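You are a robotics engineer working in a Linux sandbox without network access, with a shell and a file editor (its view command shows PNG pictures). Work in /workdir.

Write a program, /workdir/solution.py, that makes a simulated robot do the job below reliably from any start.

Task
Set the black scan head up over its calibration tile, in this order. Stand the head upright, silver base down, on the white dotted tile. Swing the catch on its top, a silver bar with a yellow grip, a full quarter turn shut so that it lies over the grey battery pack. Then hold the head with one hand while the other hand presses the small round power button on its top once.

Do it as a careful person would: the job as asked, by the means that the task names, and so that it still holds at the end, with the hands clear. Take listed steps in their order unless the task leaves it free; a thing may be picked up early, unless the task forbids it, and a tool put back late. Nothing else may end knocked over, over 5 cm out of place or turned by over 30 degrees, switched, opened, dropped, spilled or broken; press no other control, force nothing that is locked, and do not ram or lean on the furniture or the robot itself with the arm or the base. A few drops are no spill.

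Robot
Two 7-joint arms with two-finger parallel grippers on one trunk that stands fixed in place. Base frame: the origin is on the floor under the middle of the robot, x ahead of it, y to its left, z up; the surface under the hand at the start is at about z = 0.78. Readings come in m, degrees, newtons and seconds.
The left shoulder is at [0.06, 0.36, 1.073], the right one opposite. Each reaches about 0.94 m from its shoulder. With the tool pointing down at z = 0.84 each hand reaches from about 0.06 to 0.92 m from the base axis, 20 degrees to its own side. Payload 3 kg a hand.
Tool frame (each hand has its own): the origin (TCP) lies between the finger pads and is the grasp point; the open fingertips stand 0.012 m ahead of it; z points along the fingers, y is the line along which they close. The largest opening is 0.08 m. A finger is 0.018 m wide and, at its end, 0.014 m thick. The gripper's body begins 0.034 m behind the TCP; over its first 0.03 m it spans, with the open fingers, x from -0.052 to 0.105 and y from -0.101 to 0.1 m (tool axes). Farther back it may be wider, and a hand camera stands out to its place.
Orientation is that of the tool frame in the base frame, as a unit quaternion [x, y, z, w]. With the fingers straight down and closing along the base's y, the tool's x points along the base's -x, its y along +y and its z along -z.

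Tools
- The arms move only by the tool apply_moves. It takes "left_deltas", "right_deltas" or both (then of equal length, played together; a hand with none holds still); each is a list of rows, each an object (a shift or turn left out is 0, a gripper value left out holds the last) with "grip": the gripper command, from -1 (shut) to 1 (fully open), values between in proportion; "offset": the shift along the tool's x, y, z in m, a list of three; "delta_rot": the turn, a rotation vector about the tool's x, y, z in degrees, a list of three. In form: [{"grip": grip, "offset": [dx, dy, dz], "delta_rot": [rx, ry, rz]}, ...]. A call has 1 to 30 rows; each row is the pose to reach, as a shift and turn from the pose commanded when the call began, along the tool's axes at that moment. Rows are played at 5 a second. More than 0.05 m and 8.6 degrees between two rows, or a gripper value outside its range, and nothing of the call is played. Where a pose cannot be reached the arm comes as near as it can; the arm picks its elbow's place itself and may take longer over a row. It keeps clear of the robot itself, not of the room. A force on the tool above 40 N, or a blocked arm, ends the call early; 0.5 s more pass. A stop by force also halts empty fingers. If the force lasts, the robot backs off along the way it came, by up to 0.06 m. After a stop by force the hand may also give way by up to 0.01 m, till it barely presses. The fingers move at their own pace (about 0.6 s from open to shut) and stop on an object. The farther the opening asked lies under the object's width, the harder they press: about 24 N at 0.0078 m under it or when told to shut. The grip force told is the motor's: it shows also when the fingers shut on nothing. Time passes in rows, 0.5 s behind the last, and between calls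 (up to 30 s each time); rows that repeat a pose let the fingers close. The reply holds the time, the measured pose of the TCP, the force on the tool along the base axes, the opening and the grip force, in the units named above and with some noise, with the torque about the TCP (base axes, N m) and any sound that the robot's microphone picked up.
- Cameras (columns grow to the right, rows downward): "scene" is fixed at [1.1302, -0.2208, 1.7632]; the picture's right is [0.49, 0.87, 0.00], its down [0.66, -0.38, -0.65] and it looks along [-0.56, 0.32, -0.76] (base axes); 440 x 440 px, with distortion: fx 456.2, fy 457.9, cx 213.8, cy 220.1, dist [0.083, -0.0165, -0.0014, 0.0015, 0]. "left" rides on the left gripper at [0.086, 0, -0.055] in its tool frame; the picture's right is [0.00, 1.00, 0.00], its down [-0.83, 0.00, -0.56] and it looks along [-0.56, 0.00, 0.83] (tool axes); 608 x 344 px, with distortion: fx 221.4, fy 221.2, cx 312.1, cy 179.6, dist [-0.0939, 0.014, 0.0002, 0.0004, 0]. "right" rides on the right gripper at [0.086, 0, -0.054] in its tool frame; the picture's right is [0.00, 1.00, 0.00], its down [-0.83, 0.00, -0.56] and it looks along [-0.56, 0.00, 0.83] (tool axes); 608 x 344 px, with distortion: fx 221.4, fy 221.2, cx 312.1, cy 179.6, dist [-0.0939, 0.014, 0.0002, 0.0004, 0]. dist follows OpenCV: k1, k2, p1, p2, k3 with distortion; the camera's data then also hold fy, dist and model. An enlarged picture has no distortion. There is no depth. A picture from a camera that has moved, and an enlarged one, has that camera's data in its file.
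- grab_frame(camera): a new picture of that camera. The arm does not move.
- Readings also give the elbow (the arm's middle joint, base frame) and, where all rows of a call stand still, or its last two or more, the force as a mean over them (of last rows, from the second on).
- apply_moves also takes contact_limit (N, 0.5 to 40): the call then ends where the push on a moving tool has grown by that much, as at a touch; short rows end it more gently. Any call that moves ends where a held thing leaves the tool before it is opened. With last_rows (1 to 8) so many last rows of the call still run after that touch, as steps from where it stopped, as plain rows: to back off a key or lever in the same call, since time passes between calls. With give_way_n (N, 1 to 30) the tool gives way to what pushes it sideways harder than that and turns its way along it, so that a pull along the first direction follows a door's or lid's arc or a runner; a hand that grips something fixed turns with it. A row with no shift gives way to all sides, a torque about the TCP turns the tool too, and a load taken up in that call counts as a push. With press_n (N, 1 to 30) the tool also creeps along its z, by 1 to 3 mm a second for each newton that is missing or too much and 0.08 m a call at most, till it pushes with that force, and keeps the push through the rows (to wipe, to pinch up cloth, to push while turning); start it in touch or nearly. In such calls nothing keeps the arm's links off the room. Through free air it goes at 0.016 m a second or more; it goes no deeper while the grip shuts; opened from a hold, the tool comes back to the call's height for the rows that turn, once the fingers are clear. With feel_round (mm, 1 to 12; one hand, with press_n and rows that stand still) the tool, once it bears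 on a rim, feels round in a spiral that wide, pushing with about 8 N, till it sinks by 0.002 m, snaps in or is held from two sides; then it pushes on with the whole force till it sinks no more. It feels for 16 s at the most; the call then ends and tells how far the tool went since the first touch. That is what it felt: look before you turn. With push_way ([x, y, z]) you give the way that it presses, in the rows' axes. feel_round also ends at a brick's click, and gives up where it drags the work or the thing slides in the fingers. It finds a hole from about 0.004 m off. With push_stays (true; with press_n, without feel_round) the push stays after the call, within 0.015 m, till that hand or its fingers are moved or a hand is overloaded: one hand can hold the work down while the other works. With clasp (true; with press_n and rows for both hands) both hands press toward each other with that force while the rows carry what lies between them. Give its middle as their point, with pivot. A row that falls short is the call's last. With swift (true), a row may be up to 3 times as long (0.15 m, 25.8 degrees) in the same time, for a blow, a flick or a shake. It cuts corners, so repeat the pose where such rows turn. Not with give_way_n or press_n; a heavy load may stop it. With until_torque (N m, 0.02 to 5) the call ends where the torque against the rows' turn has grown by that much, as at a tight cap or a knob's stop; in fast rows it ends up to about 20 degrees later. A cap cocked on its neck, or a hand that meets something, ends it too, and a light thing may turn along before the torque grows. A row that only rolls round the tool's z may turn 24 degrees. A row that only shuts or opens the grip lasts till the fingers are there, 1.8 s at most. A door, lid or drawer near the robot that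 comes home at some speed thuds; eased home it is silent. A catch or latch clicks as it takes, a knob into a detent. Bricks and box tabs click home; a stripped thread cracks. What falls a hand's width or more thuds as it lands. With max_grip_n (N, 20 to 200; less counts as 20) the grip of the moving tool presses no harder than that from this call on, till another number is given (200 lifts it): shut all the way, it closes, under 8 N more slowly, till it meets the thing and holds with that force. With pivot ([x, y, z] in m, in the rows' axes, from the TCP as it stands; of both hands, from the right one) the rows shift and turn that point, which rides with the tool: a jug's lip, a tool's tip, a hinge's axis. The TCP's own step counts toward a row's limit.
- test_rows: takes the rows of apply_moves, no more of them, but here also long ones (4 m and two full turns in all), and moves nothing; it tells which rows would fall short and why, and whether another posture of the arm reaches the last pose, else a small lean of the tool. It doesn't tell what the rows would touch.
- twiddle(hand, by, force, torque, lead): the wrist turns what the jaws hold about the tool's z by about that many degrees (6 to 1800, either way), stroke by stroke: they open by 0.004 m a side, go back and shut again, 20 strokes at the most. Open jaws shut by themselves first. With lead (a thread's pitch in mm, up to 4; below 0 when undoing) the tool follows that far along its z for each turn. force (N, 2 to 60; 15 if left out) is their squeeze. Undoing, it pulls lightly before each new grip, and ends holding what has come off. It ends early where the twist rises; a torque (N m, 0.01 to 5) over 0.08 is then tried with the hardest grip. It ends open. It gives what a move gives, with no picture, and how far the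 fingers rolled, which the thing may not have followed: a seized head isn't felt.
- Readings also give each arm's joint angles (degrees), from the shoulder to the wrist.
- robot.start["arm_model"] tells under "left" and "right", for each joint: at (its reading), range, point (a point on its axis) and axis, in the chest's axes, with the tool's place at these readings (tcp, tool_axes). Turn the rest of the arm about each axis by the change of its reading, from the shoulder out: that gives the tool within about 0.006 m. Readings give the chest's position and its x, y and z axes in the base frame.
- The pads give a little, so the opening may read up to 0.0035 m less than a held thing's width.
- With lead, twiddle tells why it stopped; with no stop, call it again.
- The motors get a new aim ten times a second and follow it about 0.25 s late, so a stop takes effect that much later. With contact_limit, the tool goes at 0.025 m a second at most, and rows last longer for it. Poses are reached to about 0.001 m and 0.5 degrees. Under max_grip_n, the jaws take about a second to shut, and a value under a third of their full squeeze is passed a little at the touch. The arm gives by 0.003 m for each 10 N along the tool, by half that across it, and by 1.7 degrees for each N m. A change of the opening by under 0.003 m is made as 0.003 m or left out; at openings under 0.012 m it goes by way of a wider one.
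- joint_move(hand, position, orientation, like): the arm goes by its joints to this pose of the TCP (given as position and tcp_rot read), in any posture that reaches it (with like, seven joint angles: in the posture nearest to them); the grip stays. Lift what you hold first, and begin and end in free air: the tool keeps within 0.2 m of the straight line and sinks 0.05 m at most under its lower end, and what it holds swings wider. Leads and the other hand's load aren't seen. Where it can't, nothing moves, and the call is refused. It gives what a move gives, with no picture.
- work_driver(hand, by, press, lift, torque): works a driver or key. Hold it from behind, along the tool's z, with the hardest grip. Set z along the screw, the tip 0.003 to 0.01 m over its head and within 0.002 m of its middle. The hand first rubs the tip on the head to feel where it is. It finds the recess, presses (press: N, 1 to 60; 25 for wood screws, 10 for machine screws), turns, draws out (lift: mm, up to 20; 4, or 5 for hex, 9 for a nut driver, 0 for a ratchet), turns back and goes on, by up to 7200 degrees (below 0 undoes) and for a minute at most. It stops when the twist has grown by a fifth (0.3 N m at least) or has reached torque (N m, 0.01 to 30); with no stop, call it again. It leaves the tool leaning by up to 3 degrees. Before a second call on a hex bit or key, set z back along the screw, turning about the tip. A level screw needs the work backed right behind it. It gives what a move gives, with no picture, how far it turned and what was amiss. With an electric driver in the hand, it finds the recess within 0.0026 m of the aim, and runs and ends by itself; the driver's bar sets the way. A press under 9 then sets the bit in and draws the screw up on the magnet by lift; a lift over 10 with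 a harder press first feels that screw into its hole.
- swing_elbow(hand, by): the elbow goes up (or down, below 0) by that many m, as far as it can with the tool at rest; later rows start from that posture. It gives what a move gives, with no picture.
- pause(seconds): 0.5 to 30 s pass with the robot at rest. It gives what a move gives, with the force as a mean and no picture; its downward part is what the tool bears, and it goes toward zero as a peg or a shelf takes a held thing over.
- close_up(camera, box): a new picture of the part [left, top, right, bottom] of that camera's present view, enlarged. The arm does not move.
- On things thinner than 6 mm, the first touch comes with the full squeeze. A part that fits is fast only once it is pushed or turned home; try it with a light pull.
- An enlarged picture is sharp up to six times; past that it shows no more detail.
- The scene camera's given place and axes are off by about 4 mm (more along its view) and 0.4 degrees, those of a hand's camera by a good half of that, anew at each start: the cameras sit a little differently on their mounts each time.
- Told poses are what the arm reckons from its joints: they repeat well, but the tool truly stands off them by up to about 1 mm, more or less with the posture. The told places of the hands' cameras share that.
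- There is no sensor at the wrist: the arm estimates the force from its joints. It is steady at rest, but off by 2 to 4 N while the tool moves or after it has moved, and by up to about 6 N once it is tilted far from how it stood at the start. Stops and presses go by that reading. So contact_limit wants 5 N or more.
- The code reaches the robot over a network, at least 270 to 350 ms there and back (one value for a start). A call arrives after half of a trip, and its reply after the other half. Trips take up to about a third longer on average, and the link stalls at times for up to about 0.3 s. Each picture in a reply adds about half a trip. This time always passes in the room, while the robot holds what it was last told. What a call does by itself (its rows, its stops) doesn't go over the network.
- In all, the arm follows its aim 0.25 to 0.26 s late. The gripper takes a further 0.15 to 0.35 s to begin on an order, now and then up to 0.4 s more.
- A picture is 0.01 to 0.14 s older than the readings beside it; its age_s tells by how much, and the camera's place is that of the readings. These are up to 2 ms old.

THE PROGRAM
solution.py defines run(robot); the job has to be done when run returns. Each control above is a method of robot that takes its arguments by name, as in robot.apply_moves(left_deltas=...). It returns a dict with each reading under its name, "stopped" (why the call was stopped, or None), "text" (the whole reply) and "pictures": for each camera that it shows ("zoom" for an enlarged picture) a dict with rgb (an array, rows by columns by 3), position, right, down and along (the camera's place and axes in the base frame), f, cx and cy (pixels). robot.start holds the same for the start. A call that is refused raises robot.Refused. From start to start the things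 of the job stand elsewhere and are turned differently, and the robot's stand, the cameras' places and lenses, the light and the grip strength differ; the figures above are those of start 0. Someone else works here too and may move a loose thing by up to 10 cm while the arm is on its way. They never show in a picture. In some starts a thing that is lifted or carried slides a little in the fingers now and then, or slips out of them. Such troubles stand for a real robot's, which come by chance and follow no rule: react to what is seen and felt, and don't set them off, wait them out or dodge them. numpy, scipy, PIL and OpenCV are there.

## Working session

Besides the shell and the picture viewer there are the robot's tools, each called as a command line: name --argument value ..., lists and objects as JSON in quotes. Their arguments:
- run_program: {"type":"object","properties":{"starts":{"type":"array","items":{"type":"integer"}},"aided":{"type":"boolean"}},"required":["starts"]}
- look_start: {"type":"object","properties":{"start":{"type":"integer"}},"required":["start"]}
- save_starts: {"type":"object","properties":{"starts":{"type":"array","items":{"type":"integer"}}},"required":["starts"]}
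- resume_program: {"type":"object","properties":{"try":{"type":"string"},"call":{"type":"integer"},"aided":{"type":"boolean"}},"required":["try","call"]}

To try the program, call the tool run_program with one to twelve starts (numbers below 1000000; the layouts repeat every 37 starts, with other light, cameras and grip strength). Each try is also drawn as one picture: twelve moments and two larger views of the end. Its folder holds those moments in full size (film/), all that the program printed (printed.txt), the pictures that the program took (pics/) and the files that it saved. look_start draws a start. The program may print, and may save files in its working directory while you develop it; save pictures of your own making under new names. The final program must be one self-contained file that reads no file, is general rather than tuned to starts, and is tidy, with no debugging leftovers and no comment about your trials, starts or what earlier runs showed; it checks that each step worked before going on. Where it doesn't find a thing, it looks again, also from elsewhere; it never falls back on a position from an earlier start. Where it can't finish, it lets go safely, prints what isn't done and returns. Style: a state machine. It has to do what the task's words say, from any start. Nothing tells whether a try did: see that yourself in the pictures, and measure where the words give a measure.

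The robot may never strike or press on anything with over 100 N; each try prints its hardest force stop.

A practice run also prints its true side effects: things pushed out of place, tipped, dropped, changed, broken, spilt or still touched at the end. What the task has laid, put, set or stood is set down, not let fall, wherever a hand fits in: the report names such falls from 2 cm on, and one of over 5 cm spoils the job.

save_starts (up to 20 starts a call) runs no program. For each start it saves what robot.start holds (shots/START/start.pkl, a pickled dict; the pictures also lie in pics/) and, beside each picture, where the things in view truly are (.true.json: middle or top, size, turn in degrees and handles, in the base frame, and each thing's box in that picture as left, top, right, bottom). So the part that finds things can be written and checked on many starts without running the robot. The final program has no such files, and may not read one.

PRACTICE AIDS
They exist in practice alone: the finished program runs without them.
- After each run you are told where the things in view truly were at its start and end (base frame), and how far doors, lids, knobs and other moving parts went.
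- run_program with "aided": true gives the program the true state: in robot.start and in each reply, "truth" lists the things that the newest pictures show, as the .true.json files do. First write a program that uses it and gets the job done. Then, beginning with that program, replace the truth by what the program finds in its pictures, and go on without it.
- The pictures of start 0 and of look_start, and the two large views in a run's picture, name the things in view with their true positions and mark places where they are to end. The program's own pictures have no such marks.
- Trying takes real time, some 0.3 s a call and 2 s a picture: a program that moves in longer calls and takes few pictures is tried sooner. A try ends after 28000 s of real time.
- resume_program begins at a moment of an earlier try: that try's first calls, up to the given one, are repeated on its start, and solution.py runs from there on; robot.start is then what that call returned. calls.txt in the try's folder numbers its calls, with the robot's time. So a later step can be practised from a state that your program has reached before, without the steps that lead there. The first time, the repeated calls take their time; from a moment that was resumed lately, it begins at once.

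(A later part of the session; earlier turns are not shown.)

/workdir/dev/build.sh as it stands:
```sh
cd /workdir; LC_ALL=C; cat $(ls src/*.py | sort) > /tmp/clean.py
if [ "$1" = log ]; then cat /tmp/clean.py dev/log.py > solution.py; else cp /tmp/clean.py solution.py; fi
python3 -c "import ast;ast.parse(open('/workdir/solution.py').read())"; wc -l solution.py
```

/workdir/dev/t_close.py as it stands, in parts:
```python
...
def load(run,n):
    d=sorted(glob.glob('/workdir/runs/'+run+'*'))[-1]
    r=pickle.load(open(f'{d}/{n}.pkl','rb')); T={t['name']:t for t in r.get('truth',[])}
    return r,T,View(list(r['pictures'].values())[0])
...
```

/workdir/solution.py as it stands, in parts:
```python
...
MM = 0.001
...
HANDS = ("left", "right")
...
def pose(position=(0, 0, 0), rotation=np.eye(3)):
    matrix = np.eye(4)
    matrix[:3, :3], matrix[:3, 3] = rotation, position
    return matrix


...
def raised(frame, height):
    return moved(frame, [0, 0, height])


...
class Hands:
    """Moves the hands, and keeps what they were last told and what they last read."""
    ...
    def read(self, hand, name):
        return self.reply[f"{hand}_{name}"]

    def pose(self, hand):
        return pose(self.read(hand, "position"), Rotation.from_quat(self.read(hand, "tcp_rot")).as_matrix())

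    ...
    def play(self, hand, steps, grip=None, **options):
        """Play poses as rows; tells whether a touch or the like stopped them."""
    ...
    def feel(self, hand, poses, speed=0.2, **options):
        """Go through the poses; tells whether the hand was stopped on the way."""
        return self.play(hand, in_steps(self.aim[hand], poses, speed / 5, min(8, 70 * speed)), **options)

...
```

```bash
cd /workdir; cat src/e_hands.py src/e_z_eyes.py src/a_base.py
```

```text
# ---------------------------------------------------------------- moving the hands

class Hands:
    """Moves the hands, and keeps what they were last told and what they last read."""

    def __init__(self, robot):
        self.robot, self.reply = robot, robot.start
        self.aim = {hand: self.pose(hand) for hand in HANDS}
        self.clicks = 0

    def read(self, hand, name):
        return self.reply[f"{hand}_{name}"]

    def pose(self, hand):
        return pose(self.read(hand, "position"), Rotation.from_quat(self.read(hand, "tcp_rot")).as_matrix())

    def holds_body(self, hand):
        return abs(self.read(hand, "opening") - BODY_WIDTH) < 5 * MM and self.read(hand, "grip_force") > 8

    def is_aloft(self, hand):
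        return self.pose(hand)[2, 3] > ALOFT_Z - 0.04

    def rows(self, hand, poses):
        """Rows for the poses, whose turns go on growing beyond a half turn."""
        rows, turn = [], np.zeros(3)
        for change in inverse(self.aim[hand]) @ np.array(poses):
            last, turn = turn, Rotation.from_matrix(change[:3, :3]).as_rotvec(degrees=True)
            if np.linalg.norm(turn - last) > 180:
                turn *= 1 - 360 / np.linalg.norm(turn)
            rows.append({"offset": change[:3, 3].tolist(), "delta_rot": turn.tolist()})
        return rows

    def play(self, hand, steps, grip=None, **options):
        """Play poses as rows; tells whether a touch or the like stopped them."""
        for first in range(0, len(steps), 30):
            part = steps[first:first + 30]
            rows = [row if grip is None else {**row, "grip": grip} for row in self.rows(hand, part)]
            self.reply = self.robot.apply_moves(**{f"{hand}_deltas": rows}, **options)
            self.clicks += sum(line.startswith("heard") and "click" in line for line in self.reply["text"].splitlines())
            stopped = bool(self.reply["stopped"])
            astray = stopped or "press_n" in options or "out of reach" in self.reply["text"]
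            self.aim[hand] = self.pose(hand) if astray else part[-1]
            if stopped:
                return True
        return False

    def feel(self, hand, poses, speed=0.2, **options):
        """Go through the poses; tells whether the hand was stopped on the way."""
        return self.play(hand, in_steps(self.aim[hand], poses, speed / 5, min(8, 70 * speed)), **options)

    def go(self, hand, poses, speed=0.2, **options):
        """Go through the poses, which must succeed."""
        if self.feel(hand, poses, speed, **options):
            raise Trouble(f"the {hand} hand was stopped: {self.reply['stopped']}")
        if np.linalg.norm(self.pose(hand)[:3, 3] - poses[-1][:3, 3]) > 0.015:
            self.aim[hand] = self.pose(hand)
            raise Trouble(f"the {hand} hand fell short")

    def edge_up(self, hand, frame):
        """Go the last bit to a pose slowly, ready to stop at a touch."""
        if self.feel(hand, [frame], contact_limit=8) and np.linalg.norm(self.aim[hand][:3, 3] - frame[:3, 3]) > 4 * MM:
            raise Trouble(f"the {hand} hand met something on its way")

    def test(self, hand, poses):
        verdict = self.robot.test_rows(**{f"{hand}_deltas": self.rows(hand, poses[:30])})["text"]
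        if "every row is in reach" not in verdict:
            raise Trouble(f"the {hand} arm cannot go that way: {verdict}")

    def grip(self, hand, value, **options):
        self.play(hand, [self.aim[hand]] * 2, value, **options)
        return self.read(hand, "opening")

    def swing(self, hand, frame, posture):
        """Go by the joints, which is safe only high above the bench."""
        if not self.is_aloft(hand):
            raise Trouble(f"the {hand} hand is too low to swing")
        try:
            self.reply = self.robot.joint_move(hand=hand, position=frame[:3, 3].tolist(), like=posture.tolist(),
                                               orientation=Rotation.from_matrix(frame[:3, :3]).as_quat().tolist())
        except self.robot.Refused as refusal:
            raise Trouble(f"the {hand} arm cannot swing there: {refusal}")
        self.aim[hand] = self.pose(hand)
        if self.reply["stopped"]:
            raise Trouble(f"the {hand} arm was stopped: {self.reply['stopped']}")

# ---------------------------------------------------------------- looking

@dataclass
class Sighting:
    """A thing's pose and how far off the camera was; for the head, also its catch and its display."""
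    pose: np.ndarray
    distance: float
    angle: float = None
    lit: bool = None


class Eyes:
    """Finds the head and the tile in the cameras' pictures."""

    def __init__(self, robot, hands):
        self.robot = robot
        self.errors = {hand: mount_error(View(robot.start["pictures"][hand]), hands.pose(hand)) for hand in HANDS}

    def view(self, camera, reply=None):
        """A new picture, or the one in a reply."""
        picture = (reply or self.robot.grab_frame(camera=camera))["pictures"][camera]
        return View(picture, self.errors.get(camera, np.zeros(3)) @ View(picture).axes)

    def closer(self, camera, view, point, radius):
        """A view that is fine enough round the point, or None if that is out of sight."""
        box = view.box(point, radius)
        if box is None:
            return None
        if view.grain(point) < 1.1 * MM:
            return view
        return View(self.robot.close_up(camera=camera, box=box)["pictures"]["zoom"], view.shift)

    def head(self, camera, view, area, expected, angle, heights=(BENCH_Z, BENCH_Z + TILE_HEIGHT)):
        """Look for the head where it is expected, if anywhere, and then in an area (centre, radius)."""
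        guesses = [guess for score, guess in guess_heads(view, *area, np.mean(heights))[:3] if score > 0.45]
        for guess in guesses if expected is None else [expected, *guesses]:
            close = self.closer(camera, view, placed(guess, [0, 0, 0.15]), 0.11)
            for _ in range(2 if close else 0):
                guess, share = standing_head(close, guess, angle, heights)
                seen = catch_angle(close, guess, angle) if share > 0.3 else None
                if seen is None:
                    break
                if share > 0.85:
                    return Sighting(guess, close.distance(guess), seen, display_lit(close, guess, seen))
                angle = seen
        return None

    def tile(self, camera, view, area, expected):
        """Look for the tile in an area, and then where it is expected, if anywhere."""
        guesses = [guess for score, guess in guess_tiles(view, *area, False)[:2] if score > 0.5]
        if expected is not None and all(apart(expected, guess) > 0.02 for guess in guesses):
            guesses.append(expected)
        for guess in guesses:
            close = self.closer(camera, view, placed(guess, [0, 0, TILE_HEIGHT]), 0.1)
            fine = close and guess_tiles(close, guess[:3, 3], 0.025, True)
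            if fine:
                tile, share = fit_tile(close, fine[0][1])
                if share > 0.7:
                    return Sighting(tile, close.distance(tile))
        return None
"""Stand the scan head on its tile, shut the pack catch, hold the head and press its power button.

Lengths are in metres and angles in degrees; poses are 4 x 4 matrices in the base frame.

The head's frame lies under the middle of its foot, x toward the button end and z up. The tile's
frame lies under its middle. The last step needs both hands at the tile, so a tile that only one
hand reaches is first drawn closer and at the end slid home again with the head standing on it.
"""
from dataclasses import dataclass, field
from functools import cached_property
from itertools import islice

import cv2
import numpy as np
from scipy import ndimage
from scipy.spatial.distance import cdist
from scipy.spatial.transform import Rotation

MM = 0.001
BENCH_Z = 0.78
TILE_HEIGHT = 16 * MM
TILE_HALF = 50 * MM
FOOT_HALF = 30 * MM
BODY_WIDTH = 72 * MM
PIVOT = np.array([4, 0, 0]) * MM
BUTTON = np.array([51, 19, 144]) * MM
HANDS = ("left", "right")
WORK_AREA = (np.array([0.65, 0.2, BENCH_Z]), 0.78)


class Trouble(Exception):
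    """A step did not work; the job goes on from what can be seen."""


def other_than(hand):
    return HANDS[1 - HANDS.index(hand)]


# ---------------------------------------------------------------- poses

def pose(position=(0, 0, 0), rotation=np.eye(3)):
    matrix = np.eye(4)
    matrix[:3, :3], matrix[:3, 3] = rotation, position
    return matrix


def level(x=0.0, y=0.0, z=0.0, yaw=0.0):
    """An upright pose."""
    c, s = np.cos(np.radians(yaw)), np.sin(np.radians(yaw))
    return np.array([[c, -s, 0, x], [s, c, 0, y], [0, 0, 1, z], [0, 0, 0, 1.0]])


def tool(position, heading, pitch, camera_up):
    """A tool pose whose fingers point along `heading`, `pitch` below the level, jaws side by side."""
    z = unit(heading) * np.cos(np.radians(pitch)) - [0, 0, np.sin(np.radians(pitch))]
    y = unit(heading + (-90 if camera_up else 90))
    return pose(position, np.column_stack([np.cross(y, z), y, z]))


def unit(heading):
    return np.array([np.cos(np.radians(heading)), np.sin(np.radians(heading)), 0.0])


def wrap(angle, period=360):
    return (angle + period / 2) % period - period / 2


def bearing(vector):
    return np.degrees(np.arctan2(vector[1], vector[0]))


def yaw_of(frame):
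    return bearing(frame[:3, 0])


def tilt_of(frame):
    return np.degrees(np.arccos(np.clip(frame[2, 2], -1, 1)))


def apart(a, b):
    """The distance between two poses over the bench."""
    return float(np.linalg.norm(a[:2, 3] - b[:2, 3]))


def gaps_to_line(points, start, end):
    """The distances of points on the bench from the line between two poses."""
    offsets, line = points - start[:2, 3], end[:2, 3] - start[:2, 3]
    return np.linalg.norm(offsets - np.clip(offsets @ line / max(line @ line, 1e-9), 0, 1)[..., None] * line, axis=-1)


def gap_to_line(frame, start, end):
    return float(gaps_to_line(frame[:2, 3], start, end))


def moved(frame, shift):
    return pose(frame[:3, 3] + shift, frame[:3, :3])


def raised(frame, height):
    return moved(frame, [0, 0, height])


def at_height(frame, z):
    return raised(frame, z - frame[2, 3])


def placed(frame, points):
    return np.asarray(points) @ frame[:3, :3].T + frame[:3, 3]


def inverse(frame):
    return np.linalg.inv(frame)


def righted(head):
    """The pose of a leaning head once it is turned upright about the lowest point of its foot."""
    edge, upright = FOOT_HALF * unit(bearing(-head[2, :3])), level(yaw=yaw_of(head))
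    return moved(upright, placed(head, edge) - placed(upright, edge))


def glide(start, end, turn=None):
    """Upright poses along the straight line from start to end, turning by `turn` on the way."""
    turn = wrap(yaw_of(end) - yaw_of(start)) if turn is None else turn
    count = int(max(apart(start, end) / 0.06, abs(turn) / 20)) + 2
    return [level(*(start[:3, 3] * (1 - s) + end[:3, 3] * s), yaw_of(start) + turn * s)
            for s in np.linspace(0, 1, count)]


def in_steps(start, poses, step, turn_step):
    """The way from start through poses, cut into steps that are no longer than given."""
    steps = []
    for end in poses:
        shift = end[:3, 3] - start[:3, 3]
        turn = Rotation.from_matrix(start[:3, :3].T @ end[:3, :3]).as_rotvec()
        count = max(1, int(np.ceil(max(np.linalg.norm(shift) / step,
                                       np.degrees(np.linalg.norm(turn)) / turn_step))))
        shares = np.arange(1, count + 1)[:, None] / count
        turns = Rotation.from_rotvec(turn * shares).as_matrix()
        steps += map(pose, start[:3, 3] + shift * shares, start[:3, :3] @ turns)
        start = end
    return steps


def grid(*axes):
    """All combinations of the given coordinates in mm, as points in m."""
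    return np.stack(np.meshgrid(*axes, indexing="ij"), -1).reshape(-1, len(axes)) * MM
```

```bash
cd /workdir; cat src/d_plan.py
```

```text
# ---------------------------------------------------------------- ways of doing each step

CARRY_GRIP = tool(np.array([10, 0, 129.5]) * MM, 180, 60, True)
HIGHEST_GRIP = 142 * MM
CARRY_Z = BENCH_Z + 28 * MM
ABOVE_HEAD = BENCH_Z + 0.235
HOLD_GRIPS = [tool(np.array([-65, 0, 124]) * MM, 0, pitch, True) for pitch in (20, 35, 50)]
HOLD_LOOK = tool(np.array([-110, 0, 225]) * MM, 0, 45, True)
CATCH_GRIPS = [tool(np.array([-6, 0, 195]) * MM, heading, pitch, True)
               for heading in (0, 180) for pitch in (105, 90, 75, 60, 45)]
CATCH_OVERSHOOT = 2.5
NEARLY_SHUT = 12
PUSHER = tool(np.array([-63, 0, 18]) * MM, 0, 57, False)
PUSH_RADIUS = 0.15
FLATTEST_DRAG = 46  # flatter fingers touch with their smooth sides instead of their pads
LEEWAY, TURN_LEEWAY = 0.036, 15
CAREFUL, FAIR, BOLD = 1.0, 0.6, 0.25


def backed(frame, distance):
    return frame @ pose((0, 0, -distance))


def over(frame):
    """The pose lifted so far that the hand is above a head, wherever that stands."""
    return raised(frame, max(ABOVE_HEAD - frame[2, 3], 0))


def tip_at(point, heading, pitch, camera_up):
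    """The tool pose with the lower edge of the fingertips on a point."""
    return tool(point, heading, pitch, camera_up) @ pose(np.array([9 if camera_up else -9, 0, -12]) * MM)


PRESS_POSES = [press for press in (tip_at(BUTTON, heading, pitch, camera_up) for heading in range(90, 271, 30)
                                   for pitch in (80, 60, 42) for camera_up in (True, False))
               if gap_to_head(hand_balls(press), np.eye(4)) > 6 * MM]


def easiest(ways):
    return min((way for way in ways if way), key=lambda way: way.cost, default=None)


def carry_poses(start, goal, turn):
    """Look, grip, lift and carry, set down, draw back, look."""
    carried = [frame @ CARRY_GRIP for frame in glide(at_height(start, CARRY_Z), at_height(goal, CARRY_Z), turn)]
    return [backed(start @ CARRY_GRIP, 0.12), start @ CARRY_GRIP, *carried, goal @ CARRY_GRIP,
            goal @ moved(CARRY_GRIP, [0.06, 0, 0.035]), backed(goal @ CARRY_GRIP, 0.12)]


def slide_poses(start, goal, grip):
    """Look, come near, grip the pack end, slide the head over the bench, draw back, look."""
    return [*hold_poses(start, grip), *[frame @ grip for frame in glide(start, goal)[1:-1]],
            *hold_poses(goal, grip)[::-1]]


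def catch_poses(head, angle, grip):
    """Look, straddle the yellow grip, turn it shut, draw back."""
    turning = [catch_frame(head, part) @ grip for part in np.linspace(angle, -CATCH_OVERSHOOT, 9)]
    return [raised(backed(turning[0], 0.06), 0.04), *turning, raised(backed(turning[-1], 0.06), 0.04)]


def hold_poses(head, grip):
    """Look, come near, grip the pack end."""
    return [head @ HOLD_LOOK, head @ backed(grip, 0.05), head @ grip]


def press_poses(head, press):
    """Wait, hover, press the button."""
    return [over(head @ backed(press, 0.06)), raised(head @ press, 0.015), raised(head @ press, -0.008)]


def drag_poses(tile, goal, touch):
    """Look, touch the tile, drag it, look."""
    dragged = [frame @ touch for frame in glide(tile, goal)]
    return [over(backed(dragged[0], 0.06)), *dragged, over(backed(dragged[-1], 0.06))]


def curve(turn):
    """Where a pushed tile gets to on the tightest curve that it follows."""
    radius = PUSH_RADIUS * np.sign(turn)
    return level(y=radius, yaw=turn) @ level(y=-radius)


def push_poses(side, length, turn):
    """Look, come down behind a side of the tile, push it straight on and round a curve, draw back, look."""
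    behind, track = moved(PUSHER, [-0.03, 0, 0]), [side @ level(length) @ curve(part * turn) for part in (0, 0.5, 1)]
    look = moved(behind, [-0.04, 0, 0])
    return [over(side @ look), raised(side @ behind, 0.03), side @ behind, side @ PUSHER,
            *[frame @ PUSHER for frame in track], raised(track[-1] @ behind, 0.01), over(track[-1] @ look)]


@dataclass
class Plan:
    """Where the tile and the head are to stand, where the tile is to end, and the way of the next step."""
    tile: np.ndarray
    head: np.ndarray
    home: np.ndarray
    care: float
    cost: float
    way: Way


class Planner:
    """Finds ways for the steps, and a stand for the head at which all of them can be done."""

    def __init__(self, arms, bench):
        self.arms, self.bench = arms, bench
        self.failures = []

    def way(self, hand, poses, heads, care, **choice):
        """A way through the poses that begins and ends aloft, unless its like has failed twice."""
        arm = self.arms[hand]
        poses = [arm.aloft(poses[0]), *poses, arm.aloft(poses[-1])]
        if sum(old.hand == hand and all(abs(old.poses[k] - poses[k]).max() < 0.04 for k in (2, -3))
               for old in self.failures) >= 2:
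            return None
        way = arm.way(poses, heads, care)
        if way:
            way.choice = choice
        return way

    def park(self, hand, target, other):
        """A way to a pose from which the hand watches the target, clear of the other hand's way."""
        arm, options = self.arms[hand], []
        for reach, outward, rise in ((0.36, 0, 0.22), (0.3, 5, 0.36), (0.3, 40, 0.36)):
            position = arm.shoulder + reach * unit(outward * np.sign(arm.shoulder[1])) + [0, 0, rise]
            line = target[:3, 3] - position
            pitch = min(34 + np.degrees(np.arctan2(-line[2], np.hypot(*line[:2]))), 90)
            way = arm.way([tool(position, bearing(line), pitch, False)], [], BOLD)
            if way:
                options.append((min(gap_between(way.balls[0], np.vstack(other.balls)), 0.08), way))
        return best_of(options) if options else None

    def carriers(self, head, care):
        """The hands that can take the head up from a pose, or set it down there."""
        return {hand for hand, arm in self.arms.items()
                if arm.reaches([backed(head @ CARRY_GRIP, 0.12), head @ CARRY_GRIP], care)}

    def can_hold(self, head, care):
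        """A quick test of whether one hand reaches the pack end and the other the button."""
        return any(self.arms[presser].spare(head @ PRESS_POSES).max() > 0
                   and any(self.arms[holder].reaches(hold_poses(head, grip), care) for grip in HOLD_GRIPS)
                   for holder, presser in (HANDS, HANDS[::-1]))

    def carry(self, start, goal, care):
        if not self.bench.is_free(start, goal, 0.03 + 0.04 * care):
            return None
        turn = wrap(yaw_of(goal) - yaw_of(start))
        turns = [turn] if abs(turn) < 100 else [turn, turn - 360 * np.sign(turn)]
        return easiest(self.way(hand, carry_poses(start, goal, turn), glide(start, goal, turn), care,
                                step="carry", goal=goal, turn=turn) for hand in HANDS for turn in turns)

    def slide(self, start, goal, care):
        return easiest(self.way(hand, slide_poses(start, goal, grip), glide(start, goal), care,
                                step="slide", goal=goal, grip=grip) for hand in HANDS for grip in HOLD_GRIPS)

    def catch(self, head, angle, care):
        return easiest(self.way(hand, catch_poses(head, angle, grip), [head], care, grip=grip)
                       for hand in HANDS for grip in CATCH_GRIPS)

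    def press(self, head, care):
        """The cost and the ways of the hand that holds and of the hand that presses, or None."""
        pairs = []
        for holder, presser in (HANDS, HANDS[::-1]):
            holds = [self.way(holder, hold_poses(head, grip), [head], care, grip=grip) for grip in HOLD_GRIPS]
            holds = [hold for hold in holds if hold]
            for press in PRESS_POSES if holds else []:
                way = self.way(presser, press_poses(head, press), [head], care, press=press)
                for hold in holds if way else []:
                    gap = gap_between(hold.balls_at(-2), np.vstack(way.balls))
                    if gap > 0.02 + 0.01 * care:
                        pairs.append((hold.cost + way.cost + 2 * np.exp(-gap / 0.03), hold, way))
        return min(pairs, key=lambda pair: pair[0], default=None)

    def drags(self, tile, goal, care):
        """All ways to drag the tile to a goal, the easiest first; the farthest is first tugged by its corner."""
        nearer, ways = moved(tile, 0.06 * unit(bearing(goal[:3, 3] - tile[:3, 3]))), []
        for hand, arm in self.arms.items():
            ahead = bearing(tile[:3, 3] - arm.shoulder) - yaw_of(tile)
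            corner = -0.054 * unit(ahead // 90 * 90 + 45)
            for heading in ahead + np.array([0, -35, 35]):
                for cost, point, pitch, spread, end in ((0.0, 0, 60, 0.3, goal),
                                                        (0.5, -0.025 * unit(heading), FLATTEST_DRAG, 0.3, goal),
                                                        (2.0, corner, FLATTEST_DRAG, -1, nearer)):
                    touch = tip_at(point + np.array([0, 0, TILE_HEIGHT]), heading, pitch, True)
                    way = self.way(hand, drag_poses(tile, end, touch), [], care,
                                   step="drag", goal=end, touch=touch, spread=spread)
                    if way:
                        way.cost += cost
                        ways.append(way)
        return sorted(ways, key=lambda way: way.cost)

    def push(self, tile, home, head, care):
        """A way to push the tile home by a side along which the head lies, or None.

        The tile only runs square to that side; if it lies turned too far, a last curve turns it back.
        """
        twist = wrap(yaw_of(home) - yaw_of(tile))
        turn = twist - np.clip(twist, -TURN_LEEWAY, TURN_LEEWAY)

        def way_home(side):
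            return placed(inverse(side), home[:3, 3]) - curve(turn)[:3, 3]

        side = tile @ level(yaw=90 * round(bearing(placed(inverse(tile), home[:3, 3])) / 90))
        if abs(wrap(yaw_of(head) - yaw_of(side) - 90, 180)) > 12 - 8 * care:
            return None
        side = side @ level(yaw=np.clip(bearing(way_home(side)), -4, 4))
        ahead, aside, _ = way_home(side)
        if not self.bench.is_free(side, side @ level(-0.095), 0.04 + 0.012 * care):
            return None
        for short in (0, 0.012, 0.024):
            if np.hypot(short, aside) < LEEWAY - 0.01 * care and ahead > short:
                poses, goal = push_poses(side, ahead - short, turn), side @ level(ahead - short) @ curve(turn)
                way = easiest(self.way(hand, poses, [], care, side=side, goal=goal) for hand in HANDS)
                if way:
                    way.cost += 30 * short
                    return way
        return None

    def shut_and_push(self, tile, home, head, angle, care):
        """The cost of shutting the catch at a stand and of pushing the tile home, or None."""
        ways = [self.push(tile, home, head, care)] if apart(tile, home) > LEEWAY else []
        if all(ways) and angle > 0:
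            ways.append(self.catch(head, angle, care))
        return sum(way.cost for way in ways) if all(ways) else None

    def will_do(self, tile, home, head, angle):
        """Whether the rest of the job can be done where the head now stands."""
        return self.shut_and_push(tile, home, head, angle, BOLD) is not None and bool(self.press(head, BOLD))

    def is_sure(self, tile, home, head, angle, care):
        """Whether a stand will still do if the head is set down a little askew, or turns along with its catch."""
        return all(self.will_do(tile, home, head @ level(yaw=stray), angle)
                   for stray in (-CATCH_OVERSHOOT - 4 * care, 3 * care))

    def spots(self, tile, home):
        """Lists of places for the tile, from where it lies to ever farther from home, with their costs."""
        yield 0.0, [tile]
        inward = bearing(sum(arm.shoulder for arm in self.arms.values()) / 2 - home[:3, 3])
        yield 1.0, [moved(home, 0.028 * unit(inward + aside)) for aside in (-50, -25, 0, 25, 50)]
        for cost, turns in ((2.0, (0, -10, 10, -20, 20)), (4.0, (-32, 32, -44, 44))):
            for length in np.arange(0.06, 0.75, 0.03):
                yield cost + 3 * length, [
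                    home @ level(yaw=quarter + turn) @ level(length, yaw=-quarter)
                    for turn in turns for quarter in range(0, 360, 90)
                    if abs(wrap(yaw_of(home) + quarter + turn - inward)) < 70]

    def keep_to(self, plan, head, tile, home, angle):
        """The plan's next step from how things now stand, or None if that has become too hard."""
        spot = tile if apart(tile, plan.tile) < 0.012 else plan.tile
        goal, care = spot @ inverse(plan.tile) @ plan.head, max(0.6 * plan.care, BOLD)
        ways = Search(self, head, tile, care).direct(head, spot, goal)
        if ways and self.is_sure(spot, home, goal, angle, care / 2):
            return Plan(spot, goal, home, plan.care, plan.cost, ways[0])
        return None

    def aside(self, head, tile):
        """A plan that only carries the head well away from where it stands, or None."""
        for care in (CAREFUL, FAIR, BOLD):
            for effort, stop in Search(self, head, tile, care).stops if self.carriers(head, care) else []:
                way = apart(head, stop) > 0.22 and self.carriers(stop, care) and self.carry(head, stop, care)
                if way:
                    return Plan(tile, stop, tile, care, effort, way)
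        return None

    def choose(self, head, tile, homes, angle):
        """The plan with the least moving about and the least strain, or None. The tile may end at any home."""
        for care in (CAREFUL, FAIR, BOLD):
            search = Search(self, head, tile, care)
            for home in homes:
                plan = search.best_plan(home, angle)
                if plan:
                    return plan
        return None


class Search:
    """The search for ways to bring the head and the tile from where they are to a stand."""

    def __init__(self, planner, head, tile, care):
        self.planner, self.head, self.tile, self.care = planner, head, tile, care
        self.known = {}

    def once(self, method, *poses):
        """What a method of the planner gives for these poses, worked out only the first time."""
        key = (method.__name__, np.array(poses).tobytes())
            self.known[key] = method(*poses, self.care)

    def direct(self, head, spot, goal):
        """The ways that drag the tile to its spot, if need be, and carry the head onto it; or None."""
        ways = []
        if spot is not self.tile:
            if gap_to_line(head, self.tile, spot) < 0.135 + 0.015 * self.care:
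                return None
            ways.append(next((way for way in self.once(self.planner.drags, self.tile, spot)
                              if gap_to_head(np.vstack(way.balls), head) > 0.02 + 0.015 * self.care), None))
        if all(ways):
            ways.append(self.planner.carry(head, goal, self.care))
        return ways if all(ways) else None

    @cached_property
    def stops(self):
        """Free poses at which the head may be put by, the handiest first."""
        head, shifts = self.head, grid(*[np.arange(-300, 301, 60)] * 2)
        places = [level(*(head[:2, 3] + shift), BENCH_Z, yaw_of(head)) for shift in shifts]
        stops = [(apart(head, place) + abs(turn) / 700, place @ level(yaw=turn)) for place in places
                 if self.planner.bench.is_bare(head, place, 0.08) for turn in range(-150, 151, 30)]
        return sorted(stops, key=lambda stop: stop[0])

    def by_stop(self, spot, goal):
        """The like, with the head first carried or slid to a stop, to be gripped anew there."""
        planner, head, tile = self.planner, self.head, self.tile
        placers = self.once(planner.carriers, goal)
        found = []
        for effort, stop in self.stops:
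            if (gap_to_line(stop, tile, spot) < 0.15 or abs(wrap(yaw_of(goal) - yaw_of(stop))) > 120
                    or not placers & self.once(planner.carriers, stop)):
                continue
            first = self.once(planner.carriers, head) and self.once(planner.carry, head, stop)
            if (not first and head[2, 3] < BENCH_Z + 0.005
                    and gap_to_line(tile, head, stop) > min(0.13, apart(head, tile) - 0.005)):
                first = self.once(planner.slide, head, stop)
            rest = first and self.direct(stop, spot, goal)
            if rest:
                found.append((1.0 + effort + first.cost + sum(way.cost for way in rest), first))
            if len(found) == 6:
                break
        return min(found, key=lambda route: route[0], default=None)

    def plans(self, spots, home, angle):
        """Plans for the given places of the tile, from the most promising on."""
        planner, trials = self.planner, []
        for spot in spots:
            if spot is not self.tile and not planner.bench.is_bare(self.tile, spot, 0.06):
                continue
            for turn in range(0, 360, 15 if apart(spot, home) < LEEWAY else 90):
                goal = spot @ level(z=TILE_HEIGHT, yaw=turn + CATCH_OVERSHOOT)
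                if self.once(planner.carriers, goal) and planner.can_hold(goal, self.care):
                    cost = planner.shut_and_push(spot, home, goal, angle, self.care)
                    if cost is not None:
                        ways = self.direct(self.head, spot, goal)
                        route = ways and (sum(way.cost for way in ways), ways[0])
                        trials.append((cost + abs(wrap(yaw_of(spot) - yaw_of(home))) / 50, route, spot, goal))
        for cost, route, spot, goal in sorted(trials, key=lambda trial: trial[0] + (trial[1] or [2])[0]):
            pair = planner.press(goal, self.care)
            sure = pair and planner.is_sure(spot, home, goal, angle, self.care)
            route = sure and (route or self.by_stop(spot, goal))
            if route:
                yield Plan(spot, goal, home, self.care, cost + pair[0] + route[0], route[1])

    def best_plan(self, home, angle):
        """The cheapest plan from the nearest places for the tile that allow one, or None."""
        plans, rounds = [], 0
        for cost, spots in self.planner.spots(self.tile, home):
            if plans and (rounds == 2 or cost + 1 > min(plan.cost for plan in plans)):
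                break
            rounds += bool(plans)
            for plan in islice(self.plans(spots, home, angle), 2):
                plan.cost += cost
                plans.append(plan)
        return min(plans, key=lambda plan: plan.cost, default=None)
```

```bash
cd /workdir; cat dev/ex25.py dev/log.py dev/t_lit.py; cat runs/043*/printed.txt; ls runs | tail -30; grep -n "def display_lit" -A25 src/b_vision.py; cat shots/0/*scene*.true.json 2>/dev/null | head -80; ls shots/0 shots/0/pics
```

```text
def run(robot):
    H=Hands(robot); hand='left'
    def tr(tag):
        out=[]
        for c in (hand,'scene'):
            r=robot.grab_frame(camera=c); out.append(r['pictures'][c])
            T={t['name']:t for t in r.get('truth',[])}
            if c=='scene' or 'black scan head' in T:
                h=T.get('black scan head')
                if h and c==hand:
                    F=level(*h['centre'][:2],.78,h['yaw']); D=inverse(F)@H.pose(hand)
                    print(tag,h['centre'],h['yaw'],'tilt',h['tilt'],h['foot_top_z'],'hand in head',(D[:3,3]*1e3).round(),round(bearing(D[:3,2])),H.read(hand,'ft_force'),H.read(hand,'opening'),[(k,T[k]['centre'],T[k].get('now')) for k in T if 'catch' in k or 'power' in k],H.clicks)
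        z=robot.close_up(camera='scene',box=View(out[1]).box(H.pose(hand)[:3,3]-[0,0,.05],.13))['pictures']['zoom']['rgb']
        a=out[0]['rgb']; return np.hstack([a,cv2.resize(z,(344,344))])
    ims=[tr('slipped')]
    H.grip(hand,1); ims.append(tr('opened'))
    axes = level(yaw=yaw_of(H.aim[hand] @ inverse(CARRY_GRIP)))
    H.feel(hand, [moved(H.aim[hand], placed(axes, [0.03, -.008, 0]))], contact_limit=7); ims.append(tr('drawn'))
    H.feel(hand, [moved(H.aim[hand], placed(axes, [0.03, 0, 0.06]))], contact_limit=7); tr('risen')
    cv2.imwrite('look.png',np.vstack(ims)[...,::-1])


# ---- dev logging (aided runs only)
import pickle, time
class _Spy:
    def __init__(s,robot): s.r=robot; s.T={}; s.start=robot.start; s.Refused=robot.Refused; s.n=0; s.pics=[]; s.calls=0; s.eat(robot.start)
    def eat(s,r):
        for t in r.get('truth',[]): s.T[t['name']]=t
        if r.get('pictures') and r is not s.start:
            s.n+=1; pickle.dump(r,open('p%03d.pkl'%s.calls,'wb'))
        return r
    def __getattr__(s,n):
        def f(**k):
            s.calls+=1; r=s.eat(getattr(s.r,n)(**k)); s.watch(n,k,r); return r
        return f
    def watch(s,n,k,r):
        if 'left_joint angles' not in r or n=='test_rows': return
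        J=s.J; s.raw.write('%d %s %s stopped=%s\n'%(s.calls,n,{a:(len(b) if a.endswith('deltas') else b) for a,b in k.items() if a not in('position','orientation','push_way','like')},r['stopped']))
        for h in HANDS:
            if h+'_deltas' in k or k.get('hand')==h:
                s.raw.write('    %s\n'%[(a,r[h+'_'+a]) for a in ('position','ft_force','opening','grip_force','joint angles')]+''.join('    '+l+'\n' for l in r['text'].splitlines() if l.startswith('heard'))); s.raw.flush()
                arm=J.arms[h]; T=np.eye(4); F=[]
                for j in range(7):
                    R=Rotation.from_rotvec(arm.axes[j]*np.radians(r[h+'_joint angles'][j]-arm.at[j])).as_matrix(); T=T@pose(arm.points[j]-R@arm.points[j],R); F.append(T)
                e=placed(F[3],arm.elbow); B=np.c_[e+FOREARM_BALLS[:,:2]@[placed(F[4],arm.wrist)-e,F[4][:3,:3]@arm.axes[5]],FOREARM_BALLS[:,2]]
                if J.head is not None and not J.carrier and J.head_known and gap_to_head(B,J.head)<0.03: s.L('  NEAR forearm',h,'%.3f'%gap_to_head(B,J.head))
                if (B[:,2]-B[:,3]).min()<.85: s.L('  LOW forearm',h,'%.3f'%(B[:,2]-B[:,3]).min())
    def H(s):
        h=s.T['black scan head']; return level(*h['centre'][:2],h['foot_top_z'][0],h['yaw'])@level(-.0025)
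    def U(s):
        t=s.T['calibration tile']; return level(*t['centre'][:2],.78,t['yaw'])
def _e(A,B):
    D=inverse(B)@A; return '%.0f,%.0f,%.0f %.1f'%(*(D[:3,3]*1e3),yaw_of(D))
def run(robot):
    S=_Spy(robot); aided='truth' in robot.start; log=open('log.txt','w'); t0=time.time()
    def L(*a): print(S.calls,*a,file=log,flush=True)
    J=Job(S); S.J=J; S.L=L; S.raw=open('raw.txt','w'); eh,et=J.eyes.head,J.eyes.tile
    def head(c,*a):
        r=eh(c,*a); L('  head',c,r and ('d%.2f'%r.distance,_e(r.pose,S.H()) if aided else r.pose[:3,3].round(3),'tilt %.0f'%tilt_of(r.pose),r.angle,r.lit),aided and (S.T['black scan head']['tilt'],S.T['pack catch lever']['now'])); return r
    def tile(c,*a):
        r=et(c,*a); L('  tile',c,r and ('d%.2f'%r.distance,_e(r.pose,S.U()) if aided else r.pose[:3,3].round(3))); return r
    J.eyes.head,J.eyes.tile=head,tile
    rg=J.regard_grip
    def regard(h):
        g=J.grip; r=rg(h); H=J.hands.pose(h)@inverse(J.grip); L('  held',J.grip is not g,(J.grip[:3,3]*1e3).round(1),'tilt %.1f'%tilt_of(H),aided and (_e(H@pose((0,0,.088))@pose((0,0,0),H[:3,:3].T@level(yaw=yaw_of(H))[:3,:3])@pose((0,0,-.088)),S.H()),S.T['black scan head']['tilt']),J.hands.read(h,'grip_force')); return r
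    J.regard_grip=regard
    def wrapstate(n):
        f=getattr(J,n)
        def g():
            if n!='decide': L(n,(J.plan.way.hand,J.plan.care) if J.plan and n[:4] in('carr','slid','drag') else '','t=%.0f real %.0f'%(J.hands.reply['clock'],time.time()-t0))
            try: return f()
            except Trouble as e: L('  TROUBLE',e); raise
        g.__name__=n; setattr(J,n,g)
    for n in 'survey decide carry_head slide_head drag_tile shut_catch press_button push_tile recover'.split(): wrapstate(n)
    J.run()
    if aided: L('END head-tile',_e(S.H(),S.U()),'tile-home',_e(S.U(),J.home),'real %.0f'%(time.time()-t0))
import sys,glob,re,os
for d in sorted(sum((glob.glob('/workdir/runs/'+a+'_*') for a in sys.argv[1:]),[])):
    if not os.path.exists(d+'/raw.txt'): continue
    L=open(d+'/log.txt').read().split('\n'); raw=open(d+'/raw.txt').read().split('\n')
    i=[k for k,l in enumerate(L) if 'press_button' in l]
    if not i: continue
    n0=int(L[i[0]].split()[0]); seq=''
    for k,l in enumerate(L):
        m=re.search(r"head \w+ .*, (True|False|None)\)",l)
        if m: seq+=m.group(1)[0]
        if k in i: seq+='|'
    out=[]
    for k,r in enumerate(raw):
        m=re.match(r"(\d+) apply_moves \{'(\w+)_deltas': (\d+), 'contact_limit': (10|7)\} stopped=(.*)",r)
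        if m and n0<int(m.group(1))<n0+20:
            v=dict(eval(raw[k+1])); row=re.search(r'row (\d+)',m.group(5))
            out.append((row and int(row.group(1)),v['position'][2],v['ft_force'][2],sum('heard' in x for x in raw[k+2:k+4] if x.startswith(' ')) if raw[k+2].startswith(' ') else 0))
    print(d[-12:],seq,out)
2 4 10cT 10 15 0 | 2 3 10cT 10 15 0 | 2 3 10cT 10 15 0
2 3 10cT 10 15 0 | 2 10cT 10 15 15 0 | 2 10cT 10 15 15 0
2 10cT 10 15 15 0 | 1 9cT 9 15 15 0 | 2 10cT 10 15 15 0
6 7T 13 13 15 0 | 6 7T 13 15 15 0 | 5 12T 12 15 15 0
6 13T 13 15 15 0 | 5 12T 12 15 15 1 | 7cT 13 13 15 15 1
7cT 13 13 15 15 0 | 12cT 12 15 15 15 5 | 10 10 15 15 15 5
10 11 15 15 15 5 | 10 11 15 15 15 5 | 11 11 15 15 15 5
10 15 15 15 15 5 | 11 15 15 15 15 5 | 10 15 15 15 15 5
11 15 15 15 15 5 | 10 15 15 15 15 5 | 10 15 15 15 15 5
10 15 15 15 15 5 | 15 15 15 15 15 5 | 15 15 15 15 15 5
15 15 15 15 15 5 | 15 15 15 15 15 5 | 15 15 15 15 15 4
15T 15 15 15 15 4 | 15 15 15 15 15 11 | 15 15 15 15 15 13
032_start225
032_start226
032_start227
032_start238
032_start242
032_start243
032_start245
032_start251
032_start253
032_start254
032_start258
034_start227
034_start251
034_start254
035_start227
036_start227
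036_start234
036_start237
036_start238
036_start240
036_start251
036_start254
036_start264
037_start251
038_start251
039_start238
040_start238
041_start238
042_start238
043_start238
367:def display_lit(view, head, angle):
368-    """Whether the head's display shows text; None if it is out of sight."""
369-    points = DISPLAY[in_sight(view, DISPLAY, head, angle)]
370-    if len(points) < 0.3 * len(DISPLAY):
371-        return None
372-    colours = view.sample(view.rgb, placed(head, points)[None])[0]
373-    return bool(np.percentile(colours[:, 1:].min(-1) - colours[:, 0], 90) > 18)
shots/0:
pics
start.pkl

shots/0/pics:
000_left.json
000_left.png
000_left.true.json
000_right.json
000_right.png
000_right.true.json
000_scene.json
000_scene.png
000_scene.true.json
```

```bash
cd /workdir; python3 -c "
import json
for t in json.load(open('shots/0/pics/000_scene.true.json')) if isinstance(json.load(open('shots/0/pics/000_scene.true.json')),list) else [json.load(open('shots/0/pics/000_scene.true.json'))]: print(str(t)[:1500])
"; for r in 039 040 041 042; do echo == $r; head -c 1500 runs/${r}_*/printed.txt; done; cat dev/ex23.py dev/ex24.py | head -60
```

```text
{'time_s': 0.0, 'things': [{'name': 'black scan head', 'centre': [0.546, -0.068, 0.868], 'size': [0.163, 0.108, 0.177], 'yaw': 75.0, 'tilt': 0, 'foot_top_z': [0.78, 0.957], 'box': [111, 244, 188, 316]}, {'name': 'calibration tile', 'centre': [0.876, 0.257, 0.788], 'size': [0.1, 0.1, 0.016], 'yaw': 77.0, 'tilt': 0, 'foot_top_z': [0.78, 0.796], 'box': [314, 316, 377, 372]}, {'name': 'pack catch lever', 'centre': [0.558, -0.07, 0.964], 'handles': [[0.549, -0.067, 0.969]], 'moves': 'turns', 'axis': [0.0, 0.0, 1.0], 'pivot': [0.546, -0.066, 0.959], 'now': 90.0, 'shut_open': [0.0, 90.0], 'box': [142, 245, 151, 271]}, {'name':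 'scan head power button', 'centre': [0.54, -0.016, 0.923], 'handles': [[0.54, -0.016, 0.924]], 'moves': 'slides', 'axis': [0.0, 0.0, -1.0], 'now': -0.0, 'shut_open': [0.0, 0.002], 'box': [162, 248, 170, 254]}, {'name': 'battery pack', 'centre': [0.536, -0.104, 0.939], 'size': [0.065, 0.046, 0.034], 'yaw': 75.0, 'tilt': 0, 'foot_top_z': [0.922, 0.956], 'box': [111, 247, 144, 275]}]}
== 039
none z 0.0 -0.6 False ['|'] cyan 171
clock: 174.1
left_position: [0.5881, 0.1405, 0.9545]
left_tcp_rot: [0.222, 0.939, -0.061, 0.254]
left_ft_force: [1.8, 1.3, 0.0]
left_wrist_torque: [-0.17, -0.07, -0.1]
left_opening: 0.0
left_grip_force: 17.4
left_joint angles: [11.5, 7.7, 12.3, 141.3, 9.8, 0.9, -13.0]
left_elbow: [0.1761, 0.3179, 1.3751]
right_position: [0.6668, 0.0559, 0.9202]
right_tcp_rot: [0.386, 0.723, 0.271, -0.505]
right_ft_force: [-0.2, -1.0, 0.7]
right_wrist_torque: [0.34, -0.11, -0.11]
right_opening: 0.0741
right_grip_force: 21.6
right_joint angles: [4.8, 61.2, 25.5, 64.2, 45.7, 81.9, 60.6]
right_elbow: [0.3689, -0.2981, 1.1599]
left joints allow a turn about the tool's z of: [260.0, -180.0]
chest position: [-0.0001, 0.0, 1.0732]
chest axes: [[1.0, 0.0, 0.0001], [0.0, 1.0, 0.0], [-0.0001, 0.0, 1.0]]
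heard: click
stopped in row 16 (left hand): the force on the tool changed by as much as was asked; the commanded pose now lies on the row's line, as far along as the tool got
as now z -16.2 0.0 True ['heard: click', '|'] cyan 0
as now z -16.4 0.9 True ['heard: click', '|'] cyan 0
as now z -16.4 0.5 True ['heard: click', '|'] cyan 155
as now z -16.4 0.0 True ['heard: click', '|'] cyan 0
as now z -16.6 1.4 True ['heard: click', '|'] cyan 175
tap 0.0185 1 z -12.5 -1.0 False ['heard: click', '|'] cyan 136
tap 0.0185 1 z -12.7 -0.6 False ['heard: click', '|'] cyan 0
tap 0.0195 1 z -12.6 -1.5 False ['heard: click', '|'] cyan 124
tap 0.0195 10 z -12.6 -1.6 False ['heard: cli== 040
-12.4/-0N/-0.0/L
two presses -12.5/-1N/-0.0/L CLICK, CLICK
-14.8/-1N/-0.0/L -15.4/0N/0.0002/L CLICK -15.2/0N/0.0003/L -15.8/0N/0.0009/d -16.5/1N/0.0015/d -16.6/2N/0.0015/d -16.6/2N/0.0015/d -16.6/4N/0.0015/d -16.6/4N/0.0015/d -16.6/4N/0.0015/d -16.6/4N/0.0015/d -16.6/3N/0.0015/d -16.6/2N/0.0015/d -16.3/0N/0.0012/d -16.2/0N/0.0012/d -15.0/-0N/0.0/d -12.9/-2N/-0.0/d
-13.9/-1N/-0.0/d -15.1/-1N/-0.0/d -15.4/0N/0.0006/L CLICK -15.5/0N/0.0007/L -16.3/0N/0.0013/L -16.6/2N/0.0015/L -16.6/2N/0.0015/L -16.7/4N/0.0015/L -16.7/4N/0.0015/L -16.7/4N/0.0015/L -16.7/4N/0.0015/L -16.7/4N/0.0015/L -16.6/2N/0.0015/L -16.4/0N/0.0013/L -16.2/0N/0.0012/L -15.1/-1N/-0.0/L -12.3/-1N/-0.0/L
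-14.3/-0N/-0.0/L -14.9/-0N/-0.0/L -15.7/1N/0.0006/d CLICK -15.8/1N/0.0007/d -16.3/2N/0.0013/d -16.6/2N/0.0015/d -16.6/2N/0.0015/d -16.7/5N/0.0015/d -16.7/5N/0.0015/d -16.7/5N/0.0015/d -16.7/5N/0.0015/d -16.7/5N/0.0015/d -16.6/3N/0.0015/d -16.4/1N/0.0013/d -16.2/1N/0.0012/d -14.9/0N/0.0/d -12.0/-1N/-0.0/d
== 041
0:153
5mm/s 1:0 1:130 1:0 1:162 1:0 1:172 1:177 1:149 1:0 1:0 1:149 1:0
5mm/s deep 1:120 1:0 1:118 1:132 1:0 1:143 1:0 1:128 1:0 1:163 1:0 1:156
2.5mm/s 1:0 1:162 1:0 1:168 1:0 1:150 1:0 1:202 1:0 1:180 1:0 1:139
old 1:0S 1:101S 1:0S 1:156S 1:0S 1:187S 1:0S 1:0S 1:0S 1:135S 1:135S 1:0S
== 042
(1.25, 35) . M20 . . . . . . . . . . . . . . . .
(2.5, 2.5) . . . M . . . . M . . . . . . . . M
(5, 35) . . . . . . . . . . M . . . . . . .
(10, 35) . . . . . . M . . M . . . . . . . .
(17.5, 35) . . . M . . . . . . . . . M . . . .


def run(robot):
    J=Job(robot); go=J.hands.go
    def tr(tag,hand):
        for c in (hand,'scene',other_than(hand)):
            for t in robot.grab_frame(camera=c).get('truth',[]):
                if t['name']=='calibration tile':
                    T=level(*t['centre'][:2],.78,t['yaw']); D=inverse(T)@J.hands.pose(hand)
                    print(tag,'tile',np.round(t['centre'],3),t['yaw'],'tilt',t['tilt'],'hand in tile',(D[:3,3]*1e3).round(),round(bearing(D[:3,2])),'pitch',round(np.degrees(np.arcsin(-D[2,2]))),J.hands.read(hand,'ft_force')); return
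        print(tag,'unseen')
    def go2(hand,poses,speed=.2,**o):
        if 'press_n' not in o: return go(hand,poses,speed,**o)
        tr('before',hand)
        for p in poses[1:]:
            go(hand,[at_height(p,J.hands.aim[hand][2,3])],speed,**o); tr('step',hand)
        go(hand,[raised(J.hands.aim[hand],.025)],.05); tr('lifted',hand)
        raise SystemError
    J.hands.go=go2
    try: J.run()
    except SystemError: pass


def run(robot):
    H=Hands(robot); hand='left'; arm=Arm(hand,robot.start) if 'arm_model' in robot.start else None
    def tile():
        for c in (hand,'scene','right'):
            for t in robot.grab_frame(camera=c).get('truth',[]):
                if t['name']=='calibration tile': return level(*t['centre'][:2],.78,t['yaw']),t['tilt']
    hd=bearing(H.aim[hand][:3,2]); T,_=tile(); back=T[:3,3]*1
    for pitch,press,grip,short,speed in ((35,15,.3,.02,.05),(35,25,.3,.02,.05),(35,15,.3,.02,.015),(40,15,.3,.028,.05),(45,15,.3,.028,.05),(45,15,-1,.035,.05),(35,15,-1,.028,.05)):
        T,_=tile(); touch=tip_at(T[:3,3]+[0,0,TILE_HEIGHT]-short*unit(hd),hd,pitch,True)
        H.feel(hand,[raised(touch,.02)],.08,grip=grip); H.grip(hand,grip)
        H.feel(hand,[raised(touch,-.008)],.02,contact_limit=7); z0=H.pose(hand)[2,3]-touch[2,3]
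        down={"press_n": press, "push_way": (-H.aim[hand][2, :3]).tolist()}
        H.play(hand,[H.aim[hand]]*4,**down); p0=H.pose(hand)[:3,3]; T0,t0=tile(); f0=H.read(hand,'ft_force')
        H.feel(hand,[moved(H.aim[hand],-.012*unit(hd))],speed,**down); p1=H.pose(hand)[:3,3]; T1,t1=tile(); f1=H.read(hand,'ft_force')
        H.feel(hand,[moved(H.aim[hand],.012*unit(hd))],speed,**down); p2=H.pose(hand)[:3,3]; T2,t2=tile()
        mm=lambda v:(np.asarray(v)*1e3).round().astype(int).tolist()
        print(pitch,press,grip,speed,'touch z',mm(z0),'tilt',t0,t1,'hand',mm(p1-p0),'tile',mm((T1-T0)[:2,3]),f0,f1,'back: hand',mm(p2-p1),'tile',mm((T2-T1)[:2,3]),H.read(hand,'joint angles')[3])
        H.feel(hand,[raised(H.aim[hand],.025)],.05)
```

```bash
cd /workdir; cat > dev/ex27.py <<'EOF'


def run(robot):
    H=Hands(robot); hand=max(HANDS,key=lambda h:-H.read(h,'opening')); hover=H.aim[hand].copy(); press=raised(hover,-.015)
    rng=np.random.default_rng(1)
    def look():
        r=robot.grab_frame(camera=hand); c=r['pictures'][hand]['rgb'].astype(int)
        return ((c[...,1:].min(-1)-c[...,0])>50).sum()>30,round(1e4*[t['now'] for t in r['truth'] if 'power' in t['name']][0])
    def clicks(): return ''.join(l[6:] for l in H.reply['text'].splitlines() if l.startswith('heard')).count('click')
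    H.feel(hand,[raised(press,.002)],.05); last,_=look()
    for k in range(70):
        out=[]; H.aim[hand]=H.pose(hand); d=-1.2+rng.uniform(0,.6); H.play(hand,[raised(press,-d*MM)]); q=0; n=0
        while q<12 and d<4:
            d+=.6; H.play(hand,[raised(press,-d*MM)]); c=clicks()
            if d>-.3 or c:
                l,q=look(); out.append('%d%s%s'%(q,'c'*c,'T'*int(l!=last))); n+=int(l!=last); last=l
        H.play(hand,[raised(press,.004)]); c=clicks(); l,q=look(); n+=int(l!=last)
        if c or q or l!=last: out.append('R%d%s%s'%(q,'c'*c,'T'*int(l!=last)))
        last=l
        print(' '.join(out)+(' !!' if n!=1 else ''),end=' | ' if k%5<4 else '\n')
EOF
sh dev/build.sh; cat dev/ex27.py >> solution.py
```

```text
1697 solution.py
```

resume_program --try "runs/036_start238" --call 103 --aided true

```text
start 238: the program ran to its end; ended at 821 s after 888 calls; force stops 0; side effects: calibration tile was pushed out of place; scan head is still touched; picture: runs/044_start238/film.png
truly, at the start (base frame, m): black scan head middle [0.461, -0.078, 0.868], turned 65.0 degrees; calibration tile middle [0.881, 0.273, 0.788], turned -37.0 degrees; pack catch lever middle [0.473, -0.082, 0.964], turned to 90.0 degrees (shut 0.0, open 90.0); scan head power button middle [0.464, -0.026, 0.923], slid to -0.0 (shut 0.0, open 0.002); battery pack middle [0.445, -0.113, 0.939], turned 65.0 degrees
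truly, at the end (base frame, m): black scan head middle [0.631, 0.11, 0.884], turned 124.0 degrees; calibration tile middle [0.629, 0.112, 0.788], turned -57.0 degrees; pack catch lever middle [0.637, 0.101, 0.98], turned to 0.0 degrees (shut 0.0, open 90.0); scan head power button middle [0.588, 0.14, 0.939], slid to -0.0 (shut 0.0, open 0.002); battery pack middle [0.652, 0.079, 0.955], turned 124.0 degrees; marker pen middle [0.672, -0.318, 0.789], turned 147.0 degrees; wire brush middle [0.576, -0.371, 0.8], turned 139.0 degrees
truly, parts that move: pack catch lever turns from 0 (shut) to 90 (open) degrees: 90 at the start, 0 to 90 on the way, 0 at the end; scan head power button slides from 0 (shut) to 2 (open) mm: -0 at the start, -0 to 1.5 on the way, -0 at the end
0 0 2 3 10cT 15 | 0 0 6c 13T | 0 6cT 7 13 | 0 1 7cT 13 | 0 0 6cT 13
0 4c 5 12T | 0 0 3 4 10cT 15 R0T !! | 0 1 2 8cT 14 | 0 0 5c 12T | 0 6c 13T
0 0 4c 11T 15 | 0 0 4 5 11cT 15 | 0 3 4 10cT 15 | 0 0 6c 13T | 0 6cT 13
0 7cT 13 | 0 0 6T 9 15 | 0 2 10cT 10 15 | 0 2 10cT 15 | 0 5c 6T 12
0 0 2 3 10cT 15 | 0 1 2 9cT 15 | 0 2 10c 10 15 R0T | 0 4 5c 12T | 0 2 10cT 15
0 0 6cT 13 | 0 0 0 8cT 13 | 0 2 8cT 9 14 | 0 1 1 8cT 14 | 0 0 4 11cT 11 15 R0T !!
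0 0 6cT 7 13 | 0 0 2 9cT 14 | 0 0 5c 12T | 0 0 6c 7T 13 | 0 0 4c 5 11T 15
0 1 8cT 8 14 | 0 0 7cT 13 | 0 0 0 6c 13T | 0 2 10cT 10 15 R0T !! | 0 6c 7T 13
0 0 0 7cT 7 13 | 0 0 6cT 7 13 | 0 0 7cT 13 | 0 3 4 11cT 15 | 0 0 6cT 7 13
0 0 0 7cT 13 | 0 0 2 10cT 15 | 0 0 3c 9T 15 | 0 1 2 8cT 14 | 0 0 5c 12T
0 0 6cT 13 | 0 0 6c 13T | 0 1 3 9cT 15 | 0 1 8cT 14 | 0 0 7cT 13
2 10cT 10 15 | 0 0 3 4 10cT 15 | 1 2 9cT 14 | 0 0 6c 7T 13 | 0 6cT 7 13
0 6cT 7 13 | 0 1 2 9cT 14 | 0 5c 9T 15 | 1 2 8cT 14 | 0 0 4c 12T
0 1 2 9cT 14 | 0 5c 6T 12 | 0 0 0 6cT 12 | 0 0 6cT 7 13 | 0 0 6c 7T 13
```

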